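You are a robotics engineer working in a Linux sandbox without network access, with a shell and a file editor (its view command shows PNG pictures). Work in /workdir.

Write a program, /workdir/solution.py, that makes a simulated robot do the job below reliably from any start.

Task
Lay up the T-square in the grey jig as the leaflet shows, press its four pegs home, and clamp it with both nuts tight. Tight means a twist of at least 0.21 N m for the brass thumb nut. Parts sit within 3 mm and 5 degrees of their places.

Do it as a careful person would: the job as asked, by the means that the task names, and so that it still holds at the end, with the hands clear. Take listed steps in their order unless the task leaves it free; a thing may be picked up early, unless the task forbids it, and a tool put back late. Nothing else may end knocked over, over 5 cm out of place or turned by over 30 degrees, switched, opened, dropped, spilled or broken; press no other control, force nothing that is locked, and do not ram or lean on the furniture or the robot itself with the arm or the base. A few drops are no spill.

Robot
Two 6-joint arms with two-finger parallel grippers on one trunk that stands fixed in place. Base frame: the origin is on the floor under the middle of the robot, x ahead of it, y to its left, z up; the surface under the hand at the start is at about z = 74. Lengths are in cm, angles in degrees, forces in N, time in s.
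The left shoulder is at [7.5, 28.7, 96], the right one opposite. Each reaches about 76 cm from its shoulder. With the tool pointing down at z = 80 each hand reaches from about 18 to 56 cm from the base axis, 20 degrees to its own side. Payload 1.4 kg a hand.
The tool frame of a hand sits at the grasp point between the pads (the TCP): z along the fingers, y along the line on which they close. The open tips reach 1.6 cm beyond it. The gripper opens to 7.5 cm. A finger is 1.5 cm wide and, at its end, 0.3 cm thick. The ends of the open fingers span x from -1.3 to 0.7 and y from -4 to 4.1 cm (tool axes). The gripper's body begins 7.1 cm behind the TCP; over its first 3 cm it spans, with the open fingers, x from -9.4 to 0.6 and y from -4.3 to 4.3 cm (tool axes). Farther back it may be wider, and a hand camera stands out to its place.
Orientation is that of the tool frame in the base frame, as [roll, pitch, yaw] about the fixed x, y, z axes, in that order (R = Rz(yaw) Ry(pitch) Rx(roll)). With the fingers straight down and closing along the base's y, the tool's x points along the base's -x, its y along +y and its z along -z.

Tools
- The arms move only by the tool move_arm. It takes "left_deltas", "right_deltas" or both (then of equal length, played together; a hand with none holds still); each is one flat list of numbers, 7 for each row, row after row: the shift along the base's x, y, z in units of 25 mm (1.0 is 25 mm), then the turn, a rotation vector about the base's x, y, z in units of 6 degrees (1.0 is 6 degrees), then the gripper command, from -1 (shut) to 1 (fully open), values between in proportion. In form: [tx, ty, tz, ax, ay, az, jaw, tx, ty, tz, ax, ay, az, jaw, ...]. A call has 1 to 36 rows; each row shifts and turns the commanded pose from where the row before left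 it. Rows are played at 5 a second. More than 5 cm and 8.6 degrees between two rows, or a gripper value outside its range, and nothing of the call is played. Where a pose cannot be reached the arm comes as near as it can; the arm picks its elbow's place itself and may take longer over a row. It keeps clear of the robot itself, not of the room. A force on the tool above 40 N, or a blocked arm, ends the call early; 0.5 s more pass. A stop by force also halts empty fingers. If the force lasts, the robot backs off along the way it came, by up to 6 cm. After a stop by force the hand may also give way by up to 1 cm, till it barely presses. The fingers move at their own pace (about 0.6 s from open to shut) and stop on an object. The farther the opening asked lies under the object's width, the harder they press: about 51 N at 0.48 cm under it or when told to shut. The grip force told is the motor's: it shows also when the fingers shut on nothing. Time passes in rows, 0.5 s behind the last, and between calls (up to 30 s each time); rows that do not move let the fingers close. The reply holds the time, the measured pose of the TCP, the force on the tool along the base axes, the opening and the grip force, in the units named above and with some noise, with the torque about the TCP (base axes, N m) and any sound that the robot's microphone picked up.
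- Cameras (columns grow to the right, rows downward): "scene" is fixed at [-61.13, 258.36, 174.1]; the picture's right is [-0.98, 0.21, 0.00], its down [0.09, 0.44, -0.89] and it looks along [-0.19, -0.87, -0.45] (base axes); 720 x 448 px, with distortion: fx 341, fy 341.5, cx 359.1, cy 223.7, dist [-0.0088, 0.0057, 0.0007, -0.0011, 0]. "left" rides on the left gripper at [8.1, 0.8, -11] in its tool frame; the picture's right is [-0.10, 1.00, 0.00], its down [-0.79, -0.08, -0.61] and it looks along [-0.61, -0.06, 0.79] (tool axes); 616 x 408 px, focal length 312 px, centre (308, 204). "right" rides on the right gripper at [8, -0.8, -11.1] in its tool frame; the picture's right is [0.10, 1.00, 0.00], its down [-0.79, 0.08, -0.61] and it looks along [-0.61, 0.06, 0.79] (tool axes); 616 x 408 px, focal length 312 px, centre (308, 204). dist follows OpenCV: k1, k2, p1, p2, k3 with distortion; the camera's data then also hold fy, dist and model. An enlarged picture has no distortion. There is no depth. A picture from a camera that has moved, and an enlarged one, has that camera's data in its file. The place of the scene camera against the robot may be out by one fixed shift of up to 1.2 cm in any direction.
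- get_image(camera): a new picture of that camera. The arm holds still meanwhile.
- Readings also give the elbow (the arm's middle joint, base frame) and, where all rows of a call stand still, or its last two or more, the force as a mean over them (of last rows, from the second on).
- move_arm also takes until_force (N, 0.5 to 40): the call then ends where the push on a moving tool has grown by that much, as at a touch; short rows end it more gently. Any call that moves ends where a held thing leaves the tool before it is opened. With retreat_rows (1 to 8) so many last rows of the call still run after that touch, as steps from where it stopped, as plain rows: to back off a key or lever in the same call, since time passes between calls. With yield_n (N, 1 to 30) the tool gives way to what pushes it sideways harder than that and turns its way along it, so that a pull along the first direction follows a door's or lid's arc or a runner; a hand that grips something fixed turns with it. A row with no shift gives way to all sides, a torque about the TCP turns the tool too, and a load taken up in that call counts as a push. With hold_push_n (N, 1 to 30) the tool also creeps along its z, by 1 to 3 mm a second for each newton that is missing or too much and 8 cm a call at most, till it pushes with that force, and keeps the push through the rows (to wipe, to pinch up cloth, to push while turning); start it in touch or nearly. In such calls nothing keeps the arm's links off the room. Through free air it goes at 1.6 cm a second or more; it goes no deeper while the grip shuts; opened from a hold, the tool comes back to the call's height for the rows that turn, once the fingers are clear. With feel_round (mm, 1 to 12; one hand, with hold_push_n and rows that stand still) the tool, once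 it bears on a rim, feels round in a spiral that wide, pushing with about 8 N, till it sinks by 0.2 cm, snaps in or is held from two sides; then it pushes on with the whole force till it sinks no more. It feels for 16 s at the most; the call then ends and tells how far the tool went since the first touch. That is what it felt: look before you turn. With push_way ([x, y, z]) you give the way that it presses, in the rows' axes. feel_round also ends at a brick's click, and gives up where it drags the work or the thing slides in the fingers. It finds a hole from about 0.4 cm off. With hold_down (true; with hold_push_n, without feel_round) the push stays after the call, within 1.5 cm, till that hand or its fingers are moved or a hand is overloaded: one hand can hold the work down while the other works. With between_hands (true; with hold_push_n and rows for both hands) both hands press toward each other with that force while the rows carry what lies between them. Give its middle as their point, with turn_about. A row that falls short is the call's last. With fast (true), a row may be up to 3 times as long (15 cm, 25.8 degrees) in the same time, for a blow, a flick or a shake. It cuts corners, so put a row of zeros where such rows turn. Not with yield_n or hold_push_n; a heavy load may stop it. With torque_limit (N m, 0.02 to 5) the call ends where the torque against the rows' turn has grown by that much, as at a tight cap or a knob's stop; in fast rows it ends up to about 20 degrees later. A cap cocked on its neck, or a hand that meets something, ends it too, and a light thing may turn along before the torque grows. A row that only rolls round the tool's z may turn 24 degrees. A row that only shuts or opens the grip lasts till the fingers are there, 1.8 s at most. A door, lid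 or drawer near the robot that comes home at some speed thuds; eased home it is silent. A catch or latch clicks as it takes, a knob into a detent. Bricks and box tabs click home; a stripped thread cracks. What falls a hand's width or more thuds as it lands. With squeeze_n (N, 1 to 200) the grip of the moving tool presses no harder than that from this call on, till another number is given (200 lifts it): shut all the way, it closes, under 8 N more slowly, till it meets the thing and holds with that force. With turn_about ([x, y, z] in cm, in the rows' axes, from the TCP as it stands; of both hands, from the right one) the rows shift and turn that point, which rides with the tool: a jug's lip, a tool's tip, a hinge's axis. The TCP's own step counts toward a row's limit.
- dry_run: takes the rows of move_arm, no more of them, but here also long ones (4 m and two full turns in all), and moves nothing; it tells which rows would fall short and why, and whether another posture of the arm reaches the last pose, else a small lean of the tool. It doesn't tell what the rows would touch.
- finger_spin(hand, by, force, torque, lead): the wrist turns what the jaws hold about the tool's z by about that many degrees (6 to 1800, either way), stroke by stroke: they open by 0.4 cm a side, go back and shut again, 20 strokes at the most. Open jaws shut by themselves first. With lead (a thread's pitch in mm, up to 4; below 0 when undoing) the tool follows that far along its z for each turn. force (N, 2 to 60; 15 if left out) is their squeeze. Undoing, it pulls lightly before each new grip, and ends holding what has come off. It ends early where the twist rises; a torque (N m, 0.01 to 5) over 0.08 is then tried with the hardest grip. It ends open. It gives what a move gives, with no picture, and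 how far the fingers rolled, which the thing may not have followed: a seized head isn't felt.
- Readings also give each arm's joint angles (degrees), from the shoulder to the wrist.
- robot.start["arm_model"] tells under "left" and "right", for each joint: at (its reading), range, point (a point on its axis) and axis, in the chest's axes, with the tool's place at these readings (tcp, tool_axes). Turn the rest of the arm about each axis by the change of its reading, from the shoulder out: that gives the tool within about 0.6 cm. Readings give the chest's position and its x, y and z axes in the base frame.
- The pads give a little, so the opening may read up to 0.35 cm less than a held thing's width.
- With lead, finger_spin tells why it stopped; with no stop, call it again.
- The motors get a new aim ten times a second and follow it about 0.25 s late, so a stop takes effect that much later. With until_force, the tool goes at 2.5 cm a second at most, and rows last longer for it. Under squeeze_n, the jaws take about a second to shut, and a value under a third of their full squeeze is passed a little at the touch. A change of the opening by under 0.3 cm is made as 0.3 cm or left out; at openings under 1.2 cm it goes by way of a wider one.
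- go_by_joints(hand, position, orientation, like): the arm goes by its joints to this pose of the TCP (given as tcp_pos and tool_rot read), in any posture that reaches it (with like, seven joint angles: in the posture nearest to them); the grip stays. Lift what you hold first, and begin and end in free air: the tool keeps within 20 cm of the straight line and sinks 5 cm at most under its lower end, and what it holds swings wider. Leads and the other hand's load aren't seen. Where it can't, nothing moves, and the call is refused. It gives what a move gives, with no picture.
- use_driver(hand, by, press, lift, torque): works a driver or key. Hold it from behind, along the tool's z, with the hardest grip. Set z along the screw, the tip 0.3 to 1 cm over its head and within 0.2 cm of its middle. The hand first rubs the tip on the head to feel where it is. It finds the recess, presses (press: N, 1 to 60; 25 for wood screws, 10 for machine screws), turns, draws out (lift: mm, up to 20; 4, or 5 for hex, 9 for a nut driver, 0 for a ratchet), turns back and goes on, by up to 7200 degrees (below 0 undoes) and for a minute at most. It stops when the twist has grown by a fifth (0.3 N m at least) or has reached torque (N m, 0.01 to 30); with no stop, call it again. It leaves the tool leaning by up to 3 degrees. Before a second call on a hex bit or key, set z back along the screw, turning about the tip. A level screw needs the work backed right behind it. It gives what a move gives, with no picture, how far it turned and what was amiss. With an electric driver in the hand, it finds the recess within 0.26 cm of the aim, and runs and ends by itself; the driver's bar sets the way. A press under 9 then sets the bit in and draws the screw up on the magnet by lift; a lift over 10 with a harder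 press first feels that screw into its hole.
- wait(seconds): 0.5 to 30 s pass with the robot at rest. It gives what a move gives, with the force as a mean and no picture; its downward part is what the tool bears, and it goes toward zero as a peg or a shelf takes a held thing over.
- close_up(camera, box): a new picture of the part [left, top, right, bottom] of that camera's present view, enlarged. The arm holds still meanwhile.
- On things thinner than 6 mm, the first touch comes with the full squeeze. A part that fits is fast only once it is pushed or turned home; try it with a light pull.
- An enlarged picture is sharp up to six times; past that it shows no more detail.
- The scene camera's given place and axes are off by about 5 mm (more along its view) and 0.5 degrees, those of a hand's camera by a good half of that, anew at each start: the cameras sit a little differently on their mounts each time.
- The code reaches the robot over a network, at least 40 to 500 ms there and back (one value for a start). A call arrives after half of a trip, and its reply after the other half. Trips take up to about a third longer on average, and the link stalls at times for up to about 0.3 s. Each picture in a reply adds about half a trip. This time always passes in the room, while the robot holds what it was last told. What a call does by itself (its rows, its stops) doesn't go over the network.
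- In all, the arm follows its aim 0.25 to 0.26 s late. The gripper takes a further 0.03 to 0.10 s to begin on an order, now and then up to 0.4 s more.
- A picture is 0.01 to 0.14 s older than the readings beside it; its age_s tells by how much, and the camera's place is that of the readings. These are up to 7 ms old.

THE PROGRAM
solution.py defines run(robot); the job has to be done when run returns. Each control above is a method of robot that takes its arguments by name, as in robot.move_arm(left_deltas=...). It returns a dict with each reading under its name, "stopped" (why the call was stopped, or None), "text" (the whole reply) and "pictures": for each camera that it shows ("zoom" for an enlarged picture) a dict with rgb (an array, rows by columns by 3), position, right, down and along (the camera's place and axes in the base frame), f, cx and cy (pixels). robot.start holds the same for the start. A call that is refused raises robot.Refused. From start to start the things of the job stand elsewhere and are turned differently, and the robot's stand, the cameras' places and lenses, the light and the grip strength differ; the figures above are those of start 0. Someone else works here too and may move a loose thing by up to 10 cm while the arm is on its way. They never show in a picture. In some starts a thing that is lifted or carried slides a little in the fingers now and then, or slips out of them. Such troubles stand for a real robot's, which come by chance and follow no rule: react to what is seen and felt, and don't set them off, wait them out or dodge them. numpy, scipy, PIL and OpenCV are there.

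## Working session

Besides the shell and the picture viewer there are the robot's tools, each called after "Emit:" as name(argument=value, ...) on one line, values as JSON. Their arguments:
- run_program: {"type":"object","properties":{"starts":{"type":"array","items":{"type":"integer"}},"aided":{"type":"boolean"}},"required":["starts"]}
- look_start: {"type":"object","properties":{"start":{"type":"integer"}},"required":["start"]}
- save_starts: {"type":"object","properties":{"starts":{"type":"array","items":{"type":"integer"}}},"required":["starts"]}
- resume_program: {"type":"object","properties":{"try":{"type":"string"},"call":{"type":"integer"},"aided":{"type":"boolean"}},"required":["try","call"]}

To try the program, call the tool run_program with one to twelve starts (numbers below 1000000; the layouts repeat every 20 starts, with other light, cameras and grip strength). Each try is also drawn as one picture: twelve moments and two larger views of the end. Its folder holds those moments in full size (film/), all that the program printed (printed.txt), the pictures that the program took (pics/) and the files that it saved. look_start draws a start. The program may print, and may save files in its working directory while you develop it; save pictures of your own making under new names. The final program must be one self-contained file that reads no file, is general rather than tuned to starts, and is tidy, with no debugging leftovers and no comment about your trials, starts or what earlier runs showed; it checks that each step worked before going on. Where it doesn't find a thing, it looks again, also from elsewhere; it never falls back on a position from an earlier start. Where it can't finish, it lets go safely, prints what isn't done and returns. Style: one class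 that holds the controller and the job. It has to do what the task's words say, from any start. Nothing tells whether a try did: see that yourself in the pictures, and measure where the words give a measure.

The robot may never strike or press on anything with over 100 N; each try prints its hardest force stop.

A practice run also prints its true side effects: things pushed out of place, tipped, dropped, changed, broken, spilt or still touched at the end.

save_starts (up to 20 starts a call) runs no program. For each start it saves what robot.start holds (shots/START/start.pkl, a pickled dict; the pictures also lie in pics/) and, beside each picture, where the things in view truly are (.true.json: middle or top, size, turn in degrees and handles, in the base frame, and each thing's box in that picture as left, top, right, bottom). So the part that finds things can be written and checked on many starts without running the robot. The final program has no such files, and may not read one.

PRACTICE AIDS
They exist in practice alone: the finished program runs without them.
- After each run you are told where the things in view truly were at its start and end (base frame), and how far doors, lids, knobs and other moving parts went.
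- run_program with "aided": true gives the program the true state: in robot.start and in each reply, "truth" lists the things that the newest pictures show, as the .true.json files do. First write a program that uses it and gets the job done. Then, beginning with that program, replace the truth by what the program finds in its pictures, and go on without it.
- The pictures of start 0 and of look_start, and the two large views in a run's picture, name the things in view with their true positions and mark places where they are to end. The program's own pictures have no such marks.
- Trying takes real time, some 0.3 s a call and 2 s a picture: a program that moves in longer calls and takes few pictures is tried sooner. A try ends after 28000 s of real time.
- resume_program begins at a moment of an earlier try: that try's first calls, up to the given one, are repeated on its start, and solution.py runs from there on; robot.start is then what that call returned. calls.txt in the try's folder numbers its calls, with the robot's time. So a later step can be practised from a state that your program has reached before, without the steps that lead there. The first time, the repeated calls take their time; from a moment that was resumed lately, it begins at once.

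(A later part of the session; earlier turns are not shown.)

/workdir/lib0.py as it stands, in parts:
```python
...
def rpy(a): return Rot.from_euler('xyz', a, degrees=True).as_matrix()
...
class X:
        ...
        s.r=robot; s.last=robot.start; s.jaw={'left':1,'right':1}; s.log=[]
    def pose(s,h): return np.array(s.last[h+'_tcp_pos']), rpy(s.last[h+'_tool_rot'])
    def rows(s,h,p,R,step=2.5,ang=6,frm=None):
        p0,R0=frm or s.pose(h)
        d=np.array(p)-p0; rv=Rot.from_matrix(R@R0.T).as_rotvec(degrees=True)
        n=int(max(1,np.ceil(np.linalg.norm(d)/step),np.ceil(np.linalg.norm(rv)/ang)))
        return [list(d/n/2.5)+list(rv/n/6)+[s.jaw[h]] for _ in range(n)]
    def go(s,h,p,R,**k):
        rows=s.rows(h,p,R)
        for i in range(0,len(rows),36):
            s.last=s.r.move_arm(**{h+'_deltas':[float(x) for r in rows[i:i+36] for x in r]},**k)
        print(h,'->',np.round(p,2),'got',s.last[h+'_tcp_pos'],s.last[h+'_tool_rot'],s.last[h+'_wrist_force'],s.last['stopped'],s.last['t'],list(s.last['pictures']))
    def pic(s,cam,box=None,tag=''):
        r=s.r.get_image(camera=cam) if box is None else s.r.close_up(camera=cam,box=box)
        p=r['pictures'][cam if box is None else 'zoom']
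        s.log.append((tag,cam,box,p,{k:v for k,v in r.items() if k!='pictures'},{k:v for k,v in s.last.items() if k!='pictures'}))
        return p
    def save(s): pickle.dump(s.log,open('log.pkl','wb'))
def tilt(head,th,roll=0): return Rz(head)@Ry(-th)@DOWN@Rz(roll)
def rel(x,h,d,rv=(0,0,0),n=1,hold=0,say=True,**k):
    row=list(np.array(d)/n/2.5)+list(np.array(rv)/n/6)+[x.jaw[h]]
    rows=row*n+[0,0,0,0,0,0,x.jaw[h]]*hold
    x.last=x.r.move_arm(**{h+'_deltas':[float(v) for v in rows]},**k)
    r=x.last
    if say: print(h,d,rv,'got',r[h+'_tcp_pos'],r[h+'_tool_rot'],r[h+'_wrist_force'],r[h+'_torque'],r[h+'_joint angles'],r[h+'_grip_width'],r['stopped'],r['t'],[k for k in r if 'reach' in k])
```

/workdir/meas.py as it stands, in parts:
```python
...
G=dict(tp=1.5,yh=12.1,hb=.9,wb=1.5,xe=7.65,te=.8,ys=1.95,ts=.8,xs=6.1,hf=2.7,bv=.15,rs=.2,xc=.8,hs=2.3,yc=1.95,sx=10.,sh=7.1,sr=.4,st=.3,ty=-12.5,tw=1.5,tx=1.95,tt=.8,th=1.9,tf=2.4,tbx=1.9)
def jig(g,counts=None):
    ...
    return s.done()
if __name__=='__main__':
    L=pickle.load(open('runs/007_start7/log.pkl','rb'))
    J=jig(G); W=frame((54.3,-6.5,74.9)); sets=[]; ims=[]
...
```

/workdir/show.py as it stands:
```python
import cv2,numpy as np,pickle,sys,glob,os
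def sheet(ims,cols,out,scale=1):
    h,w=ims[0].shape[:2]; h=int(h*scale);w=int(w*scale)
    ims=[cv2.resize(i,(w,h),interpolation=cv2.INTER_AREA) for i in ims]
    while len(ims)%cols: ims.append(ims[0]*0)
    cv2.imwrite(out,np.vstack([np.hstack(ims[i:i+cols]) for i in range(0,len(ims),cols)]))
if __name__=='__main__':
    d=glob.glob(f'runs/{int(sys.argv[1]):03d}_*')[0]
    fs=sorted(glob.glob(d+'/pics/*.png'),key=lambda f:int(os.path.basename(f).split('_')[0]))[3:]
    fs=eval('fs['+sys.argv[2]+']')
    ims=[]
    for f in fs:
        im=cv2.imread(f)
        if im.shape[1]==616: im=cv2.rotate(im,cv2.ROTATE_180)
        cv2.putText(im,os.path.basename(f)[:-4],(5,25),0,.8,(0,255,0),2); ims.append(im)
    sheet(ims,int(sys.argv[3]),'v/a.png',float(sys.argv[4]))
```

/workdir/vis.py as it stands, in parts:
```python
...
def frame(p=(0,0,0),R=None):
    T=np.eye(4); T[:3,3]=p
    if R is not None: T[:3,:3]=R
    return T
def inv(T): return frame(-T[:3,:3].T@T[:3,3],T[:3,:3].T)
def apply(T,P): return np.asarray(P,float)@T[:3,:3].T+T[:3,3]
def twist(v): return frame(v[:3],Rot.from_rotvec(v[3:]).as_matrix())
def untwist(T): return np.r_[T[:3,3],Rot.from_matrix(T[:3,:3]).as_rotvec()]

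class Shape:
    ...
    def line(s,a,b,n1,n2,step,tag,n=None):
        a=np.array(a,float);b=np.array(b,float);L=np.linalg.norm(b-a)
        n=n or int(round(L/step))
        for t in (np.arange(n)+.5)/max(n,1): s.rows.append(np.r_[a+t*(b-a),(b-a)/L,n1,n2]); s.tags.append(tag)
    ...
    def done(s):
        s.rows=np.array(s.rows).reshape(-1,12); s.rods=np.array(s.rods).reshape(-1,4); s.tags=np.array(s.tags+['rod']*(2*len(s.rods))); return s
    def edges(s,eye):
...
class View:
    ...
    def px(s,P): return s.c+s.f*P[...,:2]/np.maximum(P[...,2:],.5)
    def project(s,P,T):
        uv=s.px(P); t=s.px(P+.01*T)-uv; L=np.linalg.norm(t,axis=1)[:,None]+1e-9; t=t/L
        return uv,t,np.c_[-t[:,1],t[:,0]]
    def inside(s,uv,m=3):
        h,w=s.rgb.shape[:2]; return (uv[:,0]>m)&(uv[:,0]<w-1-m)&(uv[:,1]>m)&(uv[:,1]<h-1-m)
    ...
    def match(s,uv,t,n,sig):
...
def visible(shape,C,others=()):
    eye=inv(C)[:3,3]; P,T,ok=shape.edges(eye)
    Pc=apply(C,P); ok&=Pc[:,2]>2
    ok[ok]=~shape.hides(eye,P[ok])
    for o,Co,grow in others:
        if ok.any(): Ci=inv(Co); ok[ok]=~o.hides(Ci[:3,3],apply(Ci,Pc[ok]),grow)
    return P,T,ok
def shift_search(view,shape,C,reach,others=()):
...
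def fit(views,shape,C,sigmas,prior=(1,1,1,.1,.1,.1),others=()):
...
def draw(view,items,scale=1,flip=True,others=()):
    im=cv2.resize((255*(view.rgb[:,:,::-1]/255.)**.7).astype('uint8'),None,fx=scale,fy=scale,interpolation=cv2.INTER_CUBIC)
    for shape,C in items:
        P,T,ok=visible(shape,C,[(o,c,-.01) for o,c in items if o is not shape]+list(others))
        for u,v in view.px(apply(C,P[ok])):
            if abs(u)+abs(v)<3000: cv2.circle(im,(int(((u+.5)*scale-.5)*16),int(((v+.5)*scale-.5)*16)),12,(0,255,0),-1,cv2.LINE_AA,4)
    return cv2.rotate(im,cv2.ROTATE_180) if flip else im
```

View /workdir/v/a.png

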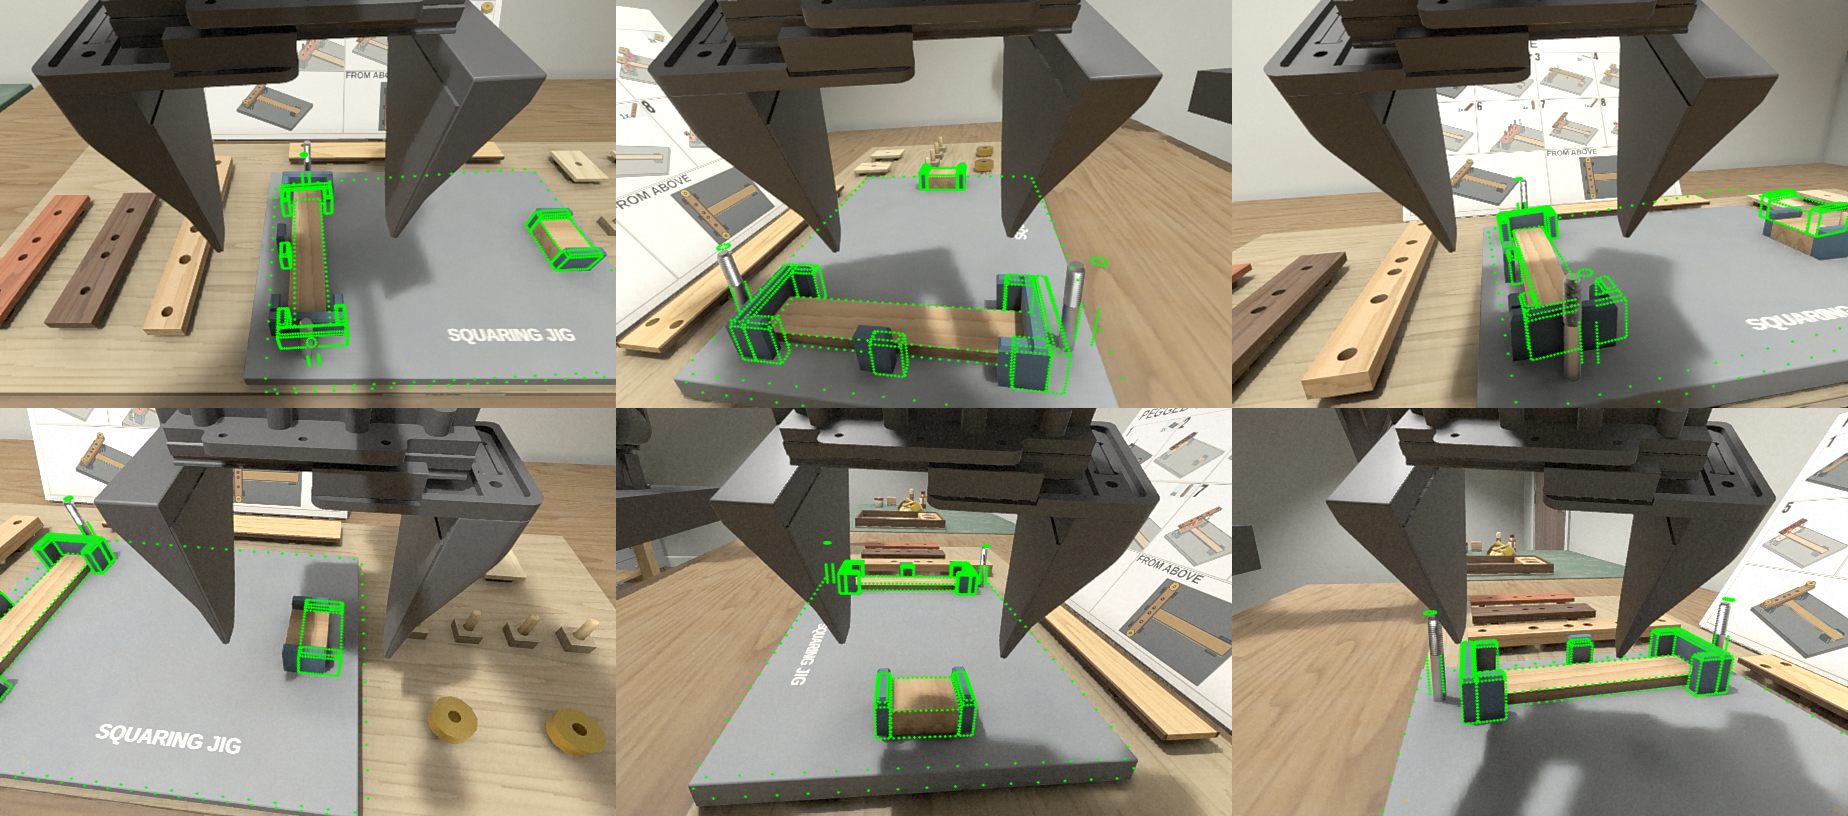

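```bash
cd /workdir; cat > meas2.py <<'EOF'
from meas import *
from scipy.optimize import least_squares
L=pickle.load(open('runs/007_start7/log.pkl','rb'))
O=[]
def A(i,off,sc,*items):
    for e,u,v in items: O.append((i,e,np.array([615-(u-off[0])/sc,407-(v-off[1])/sc])))
sh='tp+hf-rs'
A(1,(0,0),1,('-xe-te,yh+ys+ts,tp',113,383),('-xe-te,yh-ys-ts,tp',457,383),('-xe-te,yh+ys+ts,'+sh,99,319),('-xe-te,yh-ys-ts,'+sh,467,319))
A(2,(616,0),1,('-xc,yh+yc+ts,tp',838,389),('-xc,yh+yc,tp',888,389),('-xc,yh+yc+ts,tp+hs-rs',827,295),('-xc,yh+yc,tp+hs-rs',879,294),('xs,yh+ys+ts,tp',864,80),('xs,yh+ys,tp',906,80),('xs,yh-ys,tp',1113,79),('xs,yh-ys-ts,tp',1155,79))
A(3,(1232,0),1,('sx,yh,7.1',1606,68),('xs,yh+ys+ts,'+sh,1433,358),('xs,yh+ys,'+sh,1484,358),('xs,yh-ys,'+sh,1731,356),('xs,yh-ys-ts,'+sh,1782,356),('xe,yh+wb,tp+hb',1518,374),('xe,yh-wb,tp+hb',1699,373),('11.35,15.95,tp',1364,272))
A(5,(0,408),1,('-sx,yh,7.1',497,473),('-sx,yh,tp',462,765),('-xs,yh-ys,'+sh,222,542),('-xe,yh-ys,'+sh,310,543),('-xe,yh-wb,tp+hb',307,636),('-xs,yh+ys+ts,'+sh,227,772),('-xe-te,yh+ys+ts,'+sh,408,790))
A(6,(616,408),1,('xc,yh+yc+ts,tp',850,789),('-xc,yh+yc+ts,tp',962,801),('xc,yh+yc+ts,tp+hs-rs',821,678),('-xc,yh+yc+ts,tp+hs-rs',938,687))
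A(7,(1232,408),1,('sx,yh,7.1',1402,452),('xe+te,yh+ys+ts,'+sh,1410,726),('xs,yh+ys+ts,'+sh,1535,737),('xe,yh-wb,tp+hb',1651,617))
A(30,(0,1101),.9,('-tx-tt,ty+tw,tp',136,1425),('-tx-tt,ty-tw,tp',303,1441),('-tx-tt,ty+tw,tp+tf-rs',128,1351),('-tx-tt,ty-tw,tp+tf-rs',309,1368),('tbx,ty+tw,tp+th',168,1170),('tbx,ty-tw,tp+th',324,1182))
A(32,(554,1101),.9,('-tx-tt,ty-tw,tp',683,1372),('-tx,ty-tw,tp',729,1370),('-tx-tt,ty-tw,tp+tf-rs',680,1267),('-tx,ty-tw,tp+tf-rs',729,1267),('-tbx,ty-tw,tp+th',731,1294),('tbx,ty-tw,tp+th',946,1288),('tx,ty-tw,tp',943,1360),('tx+tt,ty-tw,tp',986,1359),('tx,ty-tw,tp+tf-rs',949,1258),('tx+tt,ty-tw,tp+tf-rs',996,1256),('-tbx,ty+tw,tp+th',733,1191),('tbx,ty+tw,tp+th',918,1186))
A(34,(1108,1101),.9,('-xe-te,yh-ys-ts,tp',1358,1429),('-xs,yh-ys-ts,tp',1495,1413),('-xe-te,yh-ys-ts,'+sh,1352,1299),('-xs,yh-ys-ts,'+sh,1495,1283),('-sx,yh,tp',1280,1350),('-11.35,15.95,tp',1223,1251))
A(35,(0,1468),.9,('-xc,yh+yc,tp+hs-rs',215,1541),('xc,yh+yc,tp+hs-rs',305,1537))
A(36,(554,1468),.9,('xs,yh-ys-ts,tp',851,1785),('xe+te,yh-ys-ts,tp',965,1773),('xs,yh-ys-ts,'+sh,867,1651),('xe+te,yh-ys-ts,'+sh,991,1641),('xe,yh+wb,tp+hb',765,1630))
A(0,(0,0),1,('-11.35,15.95,tp',244,379),('11.35,-15.95,tp',543,170))
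A(4,(616,0),1,('11.35,15.95,tp',675,380),('11.35,15.95,0',681,397),('-11.35,-15.95,tp',1035,177),('11.35,-15.95,tp',868,175))
A(29,(0,408),1,('11.35,-15.95,tp',358,558))
A(31,(616,408),1,('-11.35,-15.95,tp',690,781),('11.35,-15.95,tp',1137,762),('sx,yh,7.1',985,548))
tags='abnor'; W=frame((54.3,-6.5,74.9)); V={i:View(L[i][3]) for i,_,_ in O}
C0={L[i][0]:inv(V[i].T)@W for i in V}
keys=[k for k in G if k not in('sh','rs')]
def un(x): 
    g=dict(G); g.update(zip(keys,x)); return g,{t:twist(x[len(keys)+6*j:][:6])@C0[t] for j,t in enumerate(tags)}
def res(x):
    g,C=un(x); r=[]
    for i,e,uv in O: r+=list(V[i].px(apply(C[L[i][0]],eval(e,{},g)))-uv)
    return np.r_[r,(x[:len(keys)]-[G[k] for k in keys])/.5,x[len(keys):]/np.tile([1,1,1,.1,.1,.1],5)]
s=least_squares(res,np.r_[[G[k] for k in keys],np.zeros(30)],loss='soft_l1')
g,C=un(s.x); print({k:round(v,3) for k,v in g.items()}); print(np.round(np.abs(s.fun[:2*len(O)]).reshape(-1,2).max(1)))
for t in tags: print(t,np.round(untwist(C0[t]@inv(C[t]))*[1,1,1,57.3,57.3,57.3],2))
# edge refinement
sets=[([View(l[3]) for l in L if l[0]==t],C[t]) for t in tags]
keys=[k for k in G if k!='sh']
for sig in (4,3,3,2,2,1.5,1.5,1):
    cnt=[]; J=jig(g,cnt); Js=[jig({**g,k:g[k]+1e-3},cnt) for k in keys]; rows=[];ds=[];ws=[]
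    for j,(vs,Cj) in enumerate(sets):
        P,T,ok=visible(J,Cj); eye=inv(Cj)[:3,3]; dP=np.stack([(a.edges(eye)[0]-P)/1e-3 for a in Js],2)
        for v in vs:
            Pc=apply(Cj,P); uv,t,n=v.project(Pc,T@Cj[:3,:3].T); k=v.inside(uv)&ok
            d,w=v.match(uv[k],t[k],n[k],sig); Pk=Pc[k];nk=n[k]; w=w*np.where(J.tags[k]=='plate',.1,1)
            a=(v.f/Pk[:,2:]*np.c_[nk,-(nk*Pk[:,:2]).sum(1)/Pk[:,2]])@Cj[:3,:3]
            r=np.zeros((k.sum(),len(keys)+30)); r[:,:len(keys)]=np.einsum('ni,nik->nk',a,dP[k]); r[:,len(keys)+6*j:len(keys)+6*j+6]=np.c_[a,np.cross(P[k],a)]
            rows.append(r);ds.append(d);ws.append(w)
    r=np.vstack(rows);d=np.concatenate(ds);w=np.concatenate(ws)
    x=np.linalg.solve(r.T@(r*w[:,None])+10*np.eye(r.shape[1]),r.T@(w*d))
    for k,dx in zip(keys,x): g[k]+=dx
    sets=[(vs,Cj@twist(x[len(keys)+6*j:][:6])) for j,(vs,Cj) in enumerate(sets)]
print({k:round(float(v),3) for k,v in g.items()},w.mean())
pickle.dump((g,{t:s[1] for t,s in zip(tags,sets)}),open('jigfit.pkl','wb'))
J=jig(g)
sheet([draw(sets[a][0][b],[(J,sets[a][1])]) for a,b in ((0,0),(1,1),(1,3),(3,1),(4,1),(3,0))],3,'v/a.png')
EOF
python3 meas2.py
```

```text
{'tp': np.float64(1.773), 'yh': np.float64(11.485), 'hb': np.float64(0.788), 'wb': np.float64(1.507), 'xe': np.float64(7.66), 'te': np.float64(0.823), 'ys': np.float64(1.949), 'ts': np.float64(0.792), 'xs': np.float64(6.247), 'hf': np.float64(2.573), 'bv': np.float64(0.15), 'rs': 0.2, 'xc': np.float64(0.892), 'hs': np.float64(2.593), 'yc': np.float64(1.952), 'sx': np.float64(9.859), 'sh': 7.1, 'sr': np.float64(0.4), 'st': np.float64(0.3), 'ty': np.float64(-11.923), 'tw': np.float64(1.514), 'tx': np.float64(1.945), 'tt': np.float64(0.83), 'th': np.float64(1.731), 'tf': np.float64(2.563), 'tbx': np.float64(1.901)}
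[ 1.  0.  1.  2.  1.  0.  1.  1.  1.  1.  0.  0.  1.  1.  1.  1.  0.  1.
  1.  1.  1. 10.  1.  3.  1.  1.  1.  0.  2.  2.  1.  1.  0.  5.  1.  0.
  0.  0.  0.  0.  1.  1.  1.  1.  2.  1.  1.  2.  1.  2.  2.  1.  0.  0.
  0.  1.  2.  0.  0.  2.  1.  1.  1.  7.  1.  1.  3.  9.  3.  5.  4.  2.
  1.  2.  3.  1.]
a [-2.1  -1.44  0.66 -6.1   4.22 -3.66]
b [-2.04  0.81  0.97  0.39  6.73  0.58]
n [-0.17  0.22 -0.6   1.01  0.16 -0.4 ]
o [-0.41 -0.02 -0.54 -0.04  1.4   0.62]
r [-0.31 -0.31 -0.77  1.07  0.69  0.43]
{'tp': 1.791, 'yh': 11.532, 'hb': 0.778, 'wb': 1.502, 'xe': 7.662, 'te': 0.805, 'ys': 1.942, 'ts': 0.805, 'xs': 6.219, 'hf': 2.602, 'bv': 0.148, 'rs': 0.231, 'xc': 0.905, 'hs': 2.598, 'yc': 1.944, 'sx': 9.83, 'sh': 7.1, 'sr': 0.388, 'st': 0.299, 'ty': -12.049, 'tw': 1.504, 'tx': 1.943, 'tt': 0.807, 'th': 1.733, 'tf': 2.589, 'tbx': 1.904} 0.7009252319782833
```

View /workdir/v/a.png

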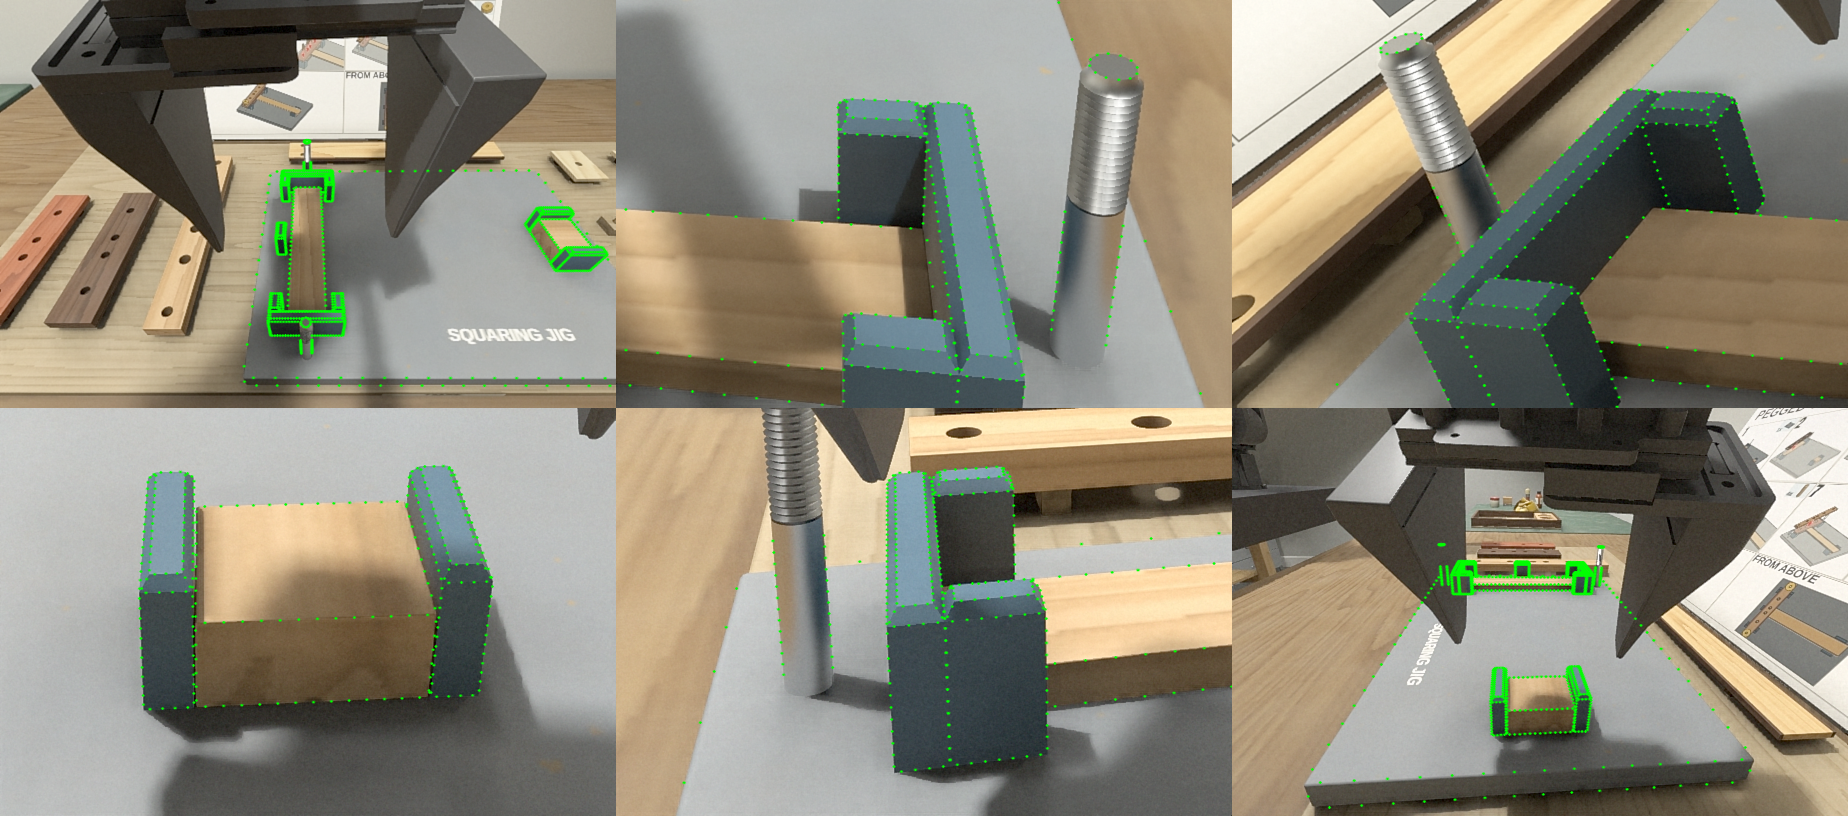

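```bash
cd /workdir
cat lib0.py > solution.py; cat >> solution.py <<'EOF'
def run(robot):
    x=X(robot)
    def zoom(h,tag,p,P,half):
        d=np.array(P)-p['position']; z=d@p['along']
        u=p['cx']+p['f']*(d@p['right'])/z; v=p['cy']+p['f']*(d@p['down'])/z
        w=p['f']*half/z; hh=w*408/616
        u=np.clip(u,w,616-w); v=np.clip(v,hh,408-hh)
        x.pic(h,[int(u-w),int(v-hh),int(u+w),int(v+hh)],tag)
    for h,y in (('left',1),('right',-1)):
        x.go(h,[42,y*25,104],tilt(-y*25,52))
        for j in (1,0,-.6,-1):
            x.jaw[h]=j; rel(x,h,(0,0,0),hold=4)
            x.pic(h,None,'own'); x.pic(h,[184,110,432,274],'own')
        x.jaw[h]=1; rel(x,h,(0,0,0),hold=4)
    x.go('left',[40,5,94],tilt(0,20))
    x.go('right',[36,-14,98],tilt(80,45))
    for j in (1,-1):
        x.jaw['left']=j; rel(x,'left',(0,0,0),hold=4)
        p=x.pic('right',None,'side'); tcp=np.array(x.last['left_tcp_pos'])
        zoom('right','side',p,tcp+[-5,0,6],15); zoom('right','side',p,tcp+[0,0,1],6)
    x.jaw['left']=1
    x.go('left',[40,0,94],tilt(-60,20))
    p=x.pic('right',None,'side2'); tcp=np.array(x.last['left_tcp_pos'])
    zoom('right','side2',p,tcp+[-2,3,6],15); zoom('right','side2',p,tcp+[0,0,1],7)
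    x.save()
EOF
```

```text
(no output)
```

Emit:
run_program(starts=[7])

```text
start 7: the program ran to its end; ended at 46 s after 42 calls; force stops 0; side effects: none; picture: runs/008_start7/film.png
truly, at the start (base frame, cm): dark head cheek middle [54.5, 24.0, 76.3], turned -90.0 degrees; long stem middle [70.9, -6.5, 76.0], turned -90.0 degrees; red head cheek middle [54.5, 32.0, 76.1], turned -90.0 degrees; clamping bar middle [57.5, 16.2, 76.4], turned -90.0 degrees; filler block middle [67.5, -29.0, 76.0], turned -90.0 degrees; filler block middle [67.5, -37.0, 76.0], turned -90.0 degrees; brass thumb nut middle [49.5, -29.0, 75.6], turned -90.0 degrees; brass thumb nut middle [49.5, -37.0, 75.6], turned -90.0 degrees; birch peg middle [58.0, -27.5, 76.3], turned -90.0 degrees; birch peg middle [58.0, -32.0, 76.3], turned -90.0 degrees; birch peg middle [58.0, -36.5, 76.3], turned -90.0 degrees; birch peg middle [58.0, -41.0, 76.3], turned -90.0 degrees; squaring jig middle [54.3, -6.5, 78.4], turned -90.0 degrees; square board middle [58.5, -5.0, 74.9], turned -90.0 degrees
truly, at the end (base frame, cm): dark head cheek middle [54.5, 24.0, 76.3], turned -90.0 degrees; long stem middle [70.9, -6.5, 76.0], turned -90.0 degrees; red head cheek middle [54.5, 32.0, 76.1], turned -90.0 degrees; clamping bar middle [57.5, 16.2, 76.4], turned -90.0 degrees; filler block middle [67.5, -29.0, 76.0], turned -90.0 degrees; filler block middle [67.5, -37.0, 76.0], turned -90.0 degrees; brass thumb nut middle [49.5, -29.0, 75.6], turned -90.0 degrees; brass thumb nut middle [49.5, -37.0, 75.6], turned -90.0 degrees; birch peg middle [58.0, -27.5, 76.3], turned -90.0 degrees; birch peg middle [58.0, -32.0, 76.3], turned -90.0 degrees; squaring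 jig middle [54.3, -6.5, 78.4], turned -90.0 degrees; square board middle [58.5, -5.0, 74.9], turned -90.0 degrees
58.7] [1.5, -0.2, 1.6] None 2.6 []
left (0, 0, 0) (0, 0, 0) got [42.01, 24.87, 103.85] [-179.7, 50.9, 155.7] [0.0, -1.3, 2.1] [0.0, 0.04, 0.02] [1.9, -13.0, 0.0, 114.7, 29.7, 72.5, -14.6] 7.51 None 4.4 []
left (0, 0, 0) (0, 0, 0) got [41.99, 24.86, 103.84] [-179.6, 50.9, 155.6] [1.5, 0.2, 0.7] [-0.02, 0.02, 0.01] [1.9, -13.0, 0.0, 114.7, 29.7, 72.3, -14.7] 3.8 None 7.0 []
left (0, 0, 0) (0, 0, 0) got [41.98, 24.85, 103.84] [-179.6, 51.0, 155.6] [1.2, -0.6, 0.7] [0.0, 0.01, 0.04] [1.8, -13.0, 0.0, 114.7, 29.7, 72.2, -14.7] 1.51 None 9.6 []
left (0, 0, 0) (0, 0, 0) got [41.98, 24.86, 103.82] [-179.6, 50.9, 155.6] [1.1, -0.1, -0.1] [0.02, 0.06, -0.02] [1.8, -13.0, 0.0, 114.8, 29.7, 72.2, -14.7] 0.0 None 12.2 []
left (0, 0, 0) (0, 0, 0) got [41.97, 24.87, 103.82] [-179.6, 50.9, 155.7] [0.5, -0.2, 0.4] [-0.01, 0.03, 0.02] [1.8, -13.1, 0.0, 114.8, 29.7, 72.2, -14.7] 7.48 None 15.2 []
right -> [ 42 -25 104] got [41.49, -25.45, 103.5] [-180.0, 49.4, -155.1] [1.8, -0.3, 2.0] None 18.4 []
right (0, 0, 0) (0, 0, 0) got [42.17, -25.34, 104.0] [-179.2, 51.3, -154.6] [1.8, -0.9, 0.4] [-0.03, 0.04, -0.02] [1.1, -13.1, 0.0, 114.7, 29.4, 72.0, -15.7] 7.51 None 20.1 []
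right (0, 0, 0) (0, 0, 0) got [42.15, -25.3, 103.97] [-179.2, 51.3, -154.5] [1.5, 0.5, 0.9] [-0.03, 0.04, 0.03] [1.1, -13.1, 0.0, 114.7, 29.4, 72.0, -15.7] 3.8 None 22.7 []
right (0, 0, 0) (0, 0, 0) got [42.13, -25.24, 103.92] [-179.2, 51.3, -154.5] [0.5, 0.0, 0.4] [-0.04, 0.06, 0.0] [1.2, -13.1, 0.0, 114.8, 29.4, 72.0, -15.7] 1.51 None 25.3 []
right (0, 0, 0) (0, 0, 0) got [42.11, -25.2, 103.91] [-179.3, 51.3, -154.6] [1.5, 0.6, 1.2] [-0.02, 0.06, 0.05] [1.3, -13.1, 0.0, 114.8, 29.4, 72.0, -15.6] 0.0 None 27.9 []
right (0, 0, 0) (0, 0, 0) got [42.06, -25.16, 103.89] [-179.6, 51.2, -154.8] [1.0, -0.2, 1.2] [0.0, 0.0, 0.0] [1.3, -13.1, 0.0, 114.8, 29.4, 72.0, -15.4] 7.51 None 30.7 []
left -> [40  5 94] got [40.32, 5.11, 94.31] [-179.0, 22.5, 178.0] [-1.1, 0.9, -0.2] None 33.2 []
right -> [ 36 -14  98] got [36.04, -14.4, 97.73] [179.7, 45.1, -102.0] [-2.1, -0.1, -0.5] None 36.1 []
left (0, 0, 0) (0, 0, 0) got [39.91, 5.26, 94.39] [-179.4, 21.4, 179.2] [-2.2, 1.8, -0.4] [-0.02, 0.0, -0.06] [37.5, 24.3, 0.0, 82.9, 55.0, 102.2, 34.7] 7.48 None 37.8 []
left (0, 0, 0) (0, 0, 0) got [39.96, 5.24, 94.44] [-179.4, 21.5, 179.3] [-1.4, 0.6, -0.3] [-0.01, 0.01, -0.03] [37.5, 24.3, 0.0, 82.8, 55.0, 102.2, 34.8] 0.0 None 40.9 []
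left -> [40  0 94] got [40.36, 0.32, 94.23] [178.9, 20.6, 123.0] [-2.3, 1.5, -1.1] None 44.7 []
```

```bash
cd /workdir; python3 -c "
import cv2,numpy as np,pickle
from show import sheet
L=pickle.load(open('runs/008_start7/log.pkl','rb'))
def lab(i):
    l=L[i]
    im=l[3]['rgb'][:,:,::-1].copy()
    if l[1]!='scene': im=cv2.rotate(im,cv2.ROTATE_180)
    im=(255*(im/255.)**.6).astype('uint8')
    cv2.putText(im,str(i)+l[0],(5,25),0,1,(0,255,0),2); return im
sheet([lab(i) for i in (0,2,6,1,3,7,17,18,21,22,23,24)],3,'v/a.png')
"
```

```text
(no output)
```

View /workdir/v/a.png

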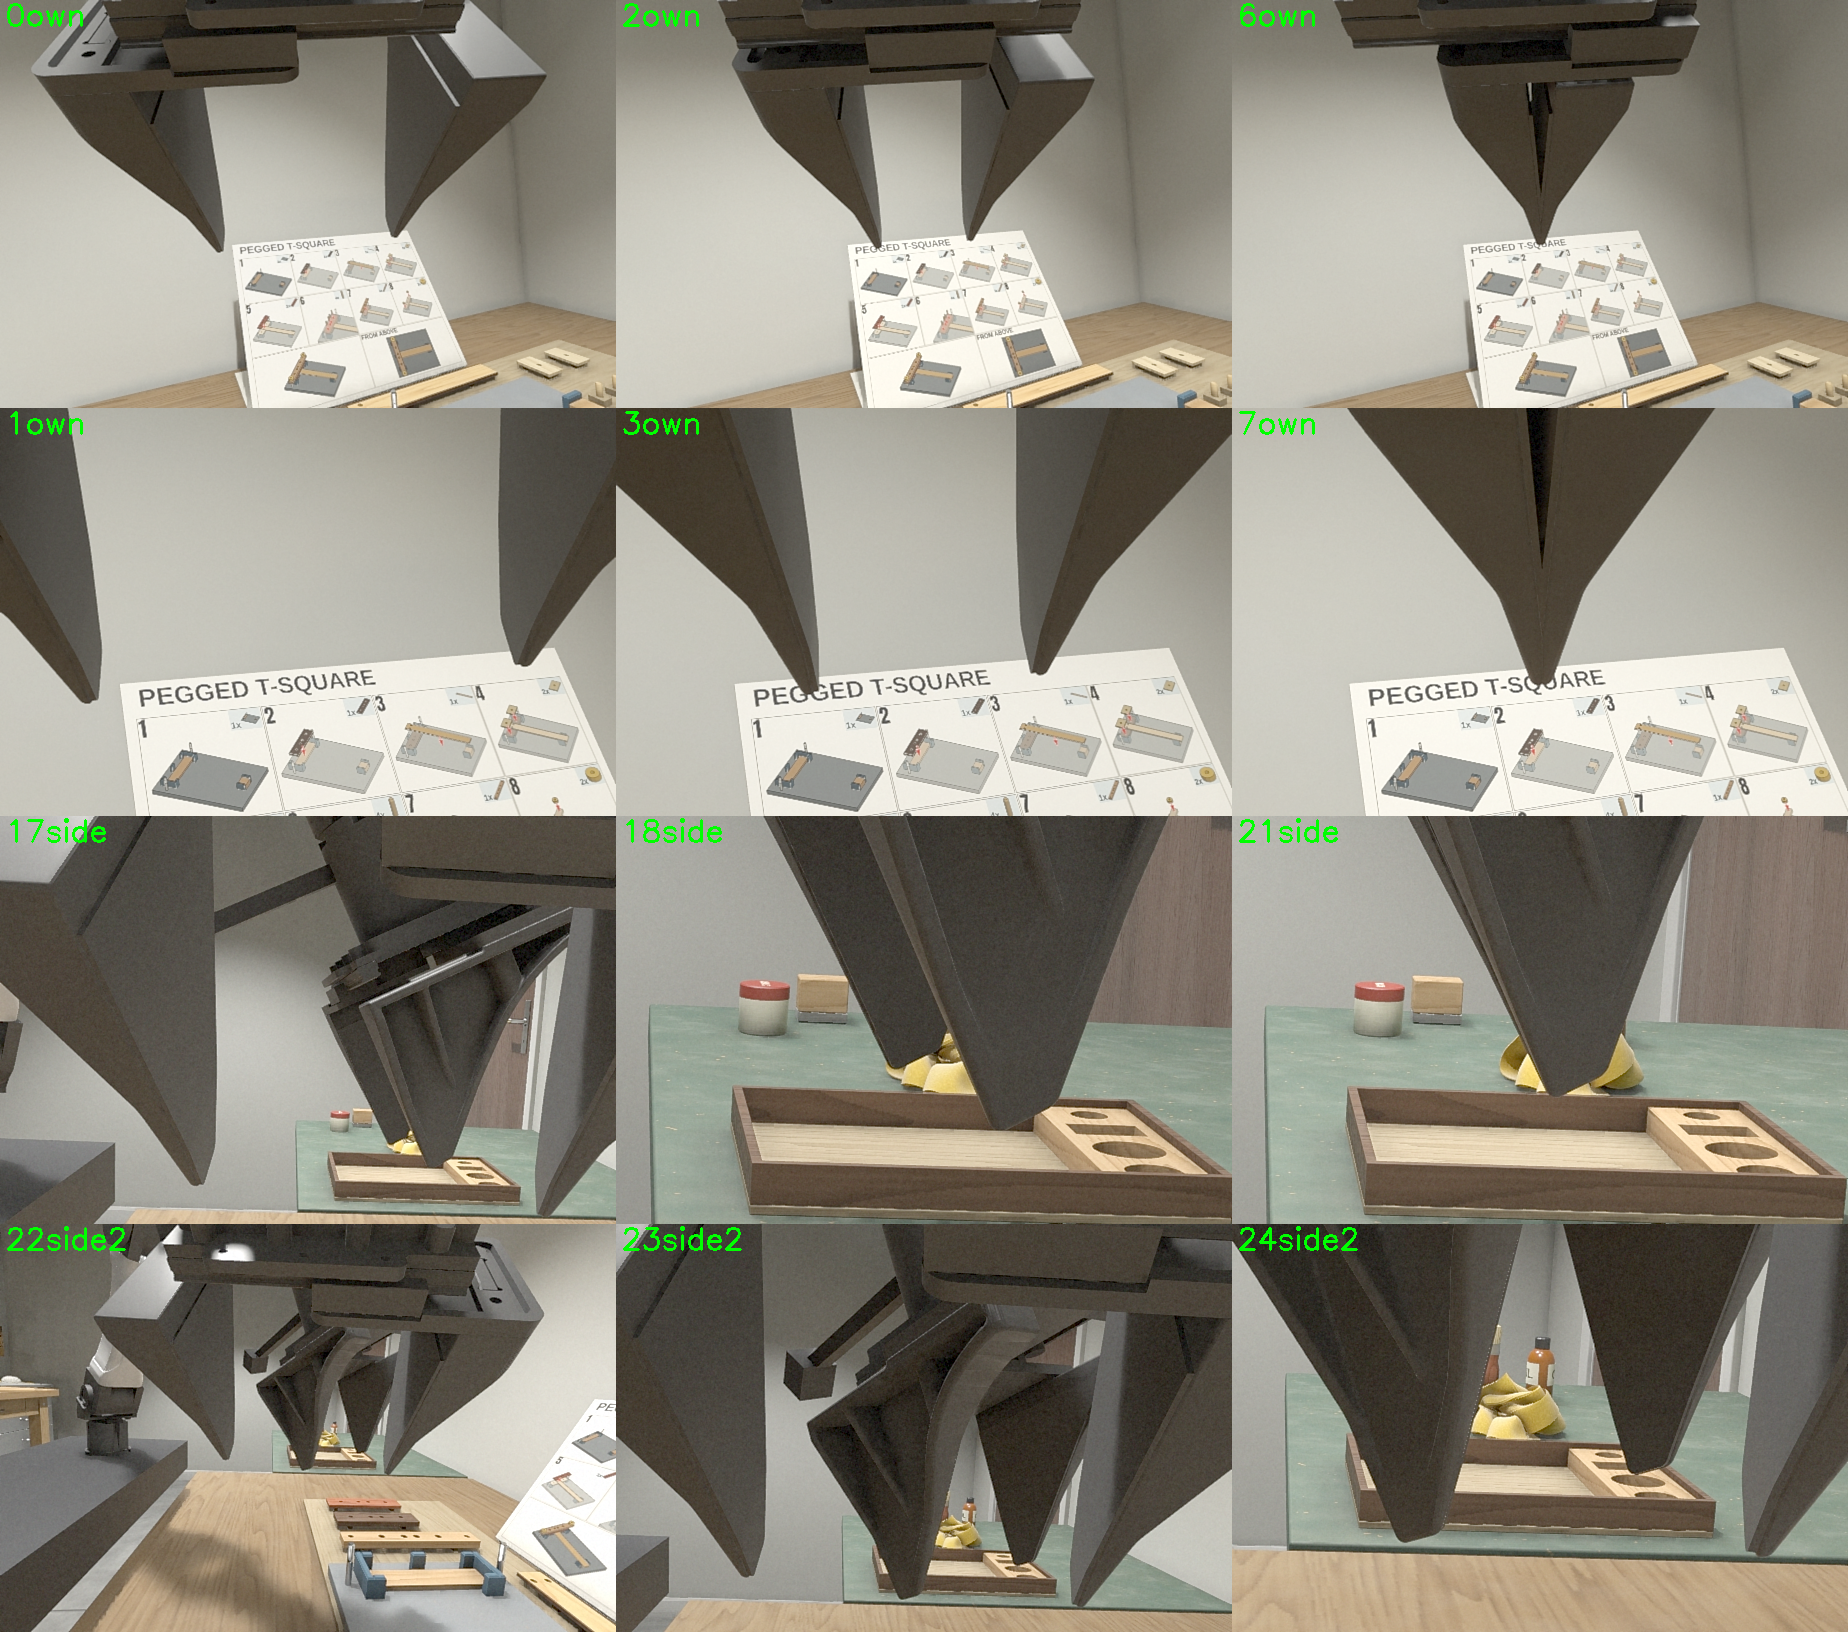

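```bash
cd /workdir; cat > meas3.py <<'EOF'
from vis import *; import pickle; from show import sheet
from lib0 import rpy
def refine(g,keys,sets,poses,sigs,prior=None,poses0=None,damp=10):
    """sets: (views, maker(g), pose key)"""
    pk=list(poses); n=len(keys)
    for sig in sigs:
        rows=[];ds=[];ws=[]
        for vs,make,key in sets:
            Cj=poses[key]; j=pk.index(key); J=make(g); Js=[make({**g,k:g[k]+1e-5}) for k in keys]
            P,T,ok=visible(J,Cj); eye=inv(Cj)[:3,3]; dP=np.stack([(a.edges(eye)[0]-P)/1e-5 for a in Js],2)
            for v in vs:
                Pc=apply(Cj,P); uv,t,nn=v.project(Pc,T@Cj[:3,:3].T); k=v.inside(uv)&ok
                if not k.any(): continue
                d,w=v.match(uv[k],t[k],nn[k],sig); Pk=Pc[k];nk=nn[k]
                a=(v.f/Pk[:,2:]*np.c_[nk,-(nk*Pk[:,:2]).sum(1)/Pk[:,2]])@Cj[:3,:3]
                r=np.zeros((k.sum(),n+6*len(pk))); r[:,:n]=np.einsum('ni,nik->nk',a,dP[k]); r[:,n+6*j:n+6*j+6]=np.c_[a,np.cross(P[k],a)]
                rows.append(r);ds.append(d);ws.append(w)
        r=np.vstack(rows);d=np.concatenate(ds);w=np.concatenate(ws)
        H=r.T@(r*w[:,None])+damp*np.eye(r.shape[1]); b=r.T@(w*d)
        if prior is not None:
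            for j,k in enumerate(pk):
                sl=slice(n+6*j,n+6*j+6); W=np.diag(1/np.array(prior)**2); H[sl,sl]+=W; b[sl]-=W@untwist(inv(poses0[k])@poses[k])
        x=np.linalg.solve(H,b)
        for k,dx in zip(keys,x): g[k]+=dx
        for j,k in enumerate(pk): poses[k]=poses[k]@twist(x[n+6*j:][:6])
    print({k:round(float(v),3) for k,v in g.items()},w.mean())
F=dict(xf=.65,kf=0.,xb=-.6,kb=.85,t0=.17,t1=.5,t2=2.4,zk=.1,y0=0.,yb=0.)
def fingers(g,w):
    g=type('g',(),g); s=Shape(); up=np.array([1.,0,0])
    for a in (1,-1):
        y=a*(w/2+g.y0); xf=lambda z:g.xf+g.kf*(1.6-z)
        L=lambda p,q,n:s.line(p,q,up,up,1,'',n)
        A=np.array((xf(1.6),y,1.6));B=np.array((g.xb,y,1.6))
        L(A+.15*(B-A),B+.1*(A-B),8)
        L((g.xb-.2*g.kb,y,1.4),(g.xb-3.0*g.kb,y+a*g.yb,-1.4),20)
        p0=np.array((xf(1.6),y+a*g.t0,1.6));p1=np.array((xf(g.zk),y+a*g.t1,g.zk));p2=np.array((xf(-4),y+a*g.t2,-4))
        L(p0+.1*(p1-p0),p1+.1*(p0-p1),12); L(p1+.05*(p2-p1),p2,25)
        L(A+[0,a*.03,0],A+[0,a*.13,0],2)
    return s.done()
def tool(r,h): return frame(r[h+'_tcp_pos'],rpy(r[h+'_tool_rot']))
if __name__=='__main__':
    L=pickle.load(open('runs/008_start7/log.pkl','rb'))
    sets=[];poses={}
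    for i in range(0,16,2):
        h=L[i][1]; vs=[View(L[i][3]),View(L[i+1][3])]; w=L[i][5][h+'_grip_width']
        poses[h]=inv(vs[0].T)@tool(L[i][5],h); print(h,w,np.round(inv(poses[h])[:3,3],2))
        sets.append((vs,lambda g,w=w:fingers(g,w),h))
    p0=dict(poses); g=dict(F)
    for h in poses:
        s=[s for s in sets if s[2]==h][0]
        poses[h],sc=shift_search(s[0][0],s[1](g),poses[h],25); print(sc)
    kw=dict(prior=[.3,.3,.3,.006,.006,.006],poses0=p0)
    refine(g,list(g),[(s[0][:1],)+s[1:] for s in sets],poses,[8,6,6,4,4,3,3,2,2],**kw)
    refine(g,list(g),sets,poses,[4,3,3,2,2,1.5,1.5,1,1],**kw)
    for h in poses: print(h,np.round(untwist(inv(p0[h])@poses[h])*[1,1,1,57.3,57.3,57.3],2))
    pickle.dump((g,poses),open('fing.pkl','wb'))
    sheet([draw(sets[a][0][b],[(sets[a][1](g),poses[sets[a][2]])]) for a,b in ((0,0),(1,1),(5,1))],3,'v/a.png')
    out=[]
    for st in range(20):
        d=pickle.load(open(f'shots/{st}/start.pkl','rb'))
        for h in poses:
            v=View(d['pictures'][h]); C0=inv(v.T)@tool(d,h); S=fingers(g,7.5)
            C,sc=shift_search(v,S,C0,20); C,sc=fit([v],S,C,[5,4,3,2,2,1.5,1],prior=(.3,.3,.3,.01,.01,.01))
            out.append(np.r_[untwist(inv(C0)@C)*[1,1,1,57.3,57.3,57.3],sc,inv(C0)[:3,3]])
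    out=np.array(out).reshape(20,2,-1); np.set_printoptions(precision=2,suppress=True,linewidth=150)
    print(out.mean(0)); print(out.std(0)); print(out[:,:,6].T)
EOF
python3 meas3.py
```

```text
left 7.51 [  8.04   0.83 -11.13]
left 3.8 [  8.04   0.81 -11.13]
left 1.51 [  8.04   0.8  -11.12]
left 0.0 [  8.05   0.79 -11.12]
right 7.51 [  8.04  -0.79 -11.21]
right 3.8 [  8.02  -0.78 -11.22]
right 1.51 [  7.99  -0.81 -11.24]
right 0.0 [  7.99  -0.81 -11.23]
0.4278759742850688
0.5862520132491837
{'xf': 0.749, 'kf': 0.036, 'xb': -0.563, 'kb': 0.869, 't0': 0.231, 't1': 0.678, 't2': 1.778, 'zk': -1.193, 'y0': -0.006, 'yb': 0.104} 0.8766445169433509
{'xf': 0.656, 'kf': 0.085, 'xb': -0.585, 'kb': 0.816, 't0': 0.302, 't1': 0.65, 't2': 1.564, 'zk': -1.391, 'y0': 0.002, 'yb': 0.072} 0.6582347734641936
left [ 0.32  0.06 -0.59  0.55  0.05  0.37]
right [-0.33  0.05  0.22 -0.36 -0.23 -0.04]
[[ -0.07   0.02  -0.07   0.17   0.19  -0.13   0.89   8.02   0.79 -11.11]
 [ -0.23  -0.02  -0.12  -0.13  -0.21   0.11   0.87   8.01  -0.81 -11.19]]
[[0.28 0.11 0.28 0.27 0.63 0.38 0.03 0.04 0.02 0.03]
 [0.25 0.14 0.29 0.36 0.73 0.47 0.04 0.04 0.05 0.01]]
[[0.91 0.91 0.9  0.84 0.93 0.9  0.86 0.91 0.89 0.91 0.88 0.85 0.91 0.91 0.85 0.8  0.91 0.89 0.88 0.88]
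 [0.91 0.91 0.89 0.86 0.86 0.94 0.9  0.9  0.88 0.84 0.88 0.91 0.91 0.83 0.87 0.74 0.85 0.88 0.81 0.89]]
```

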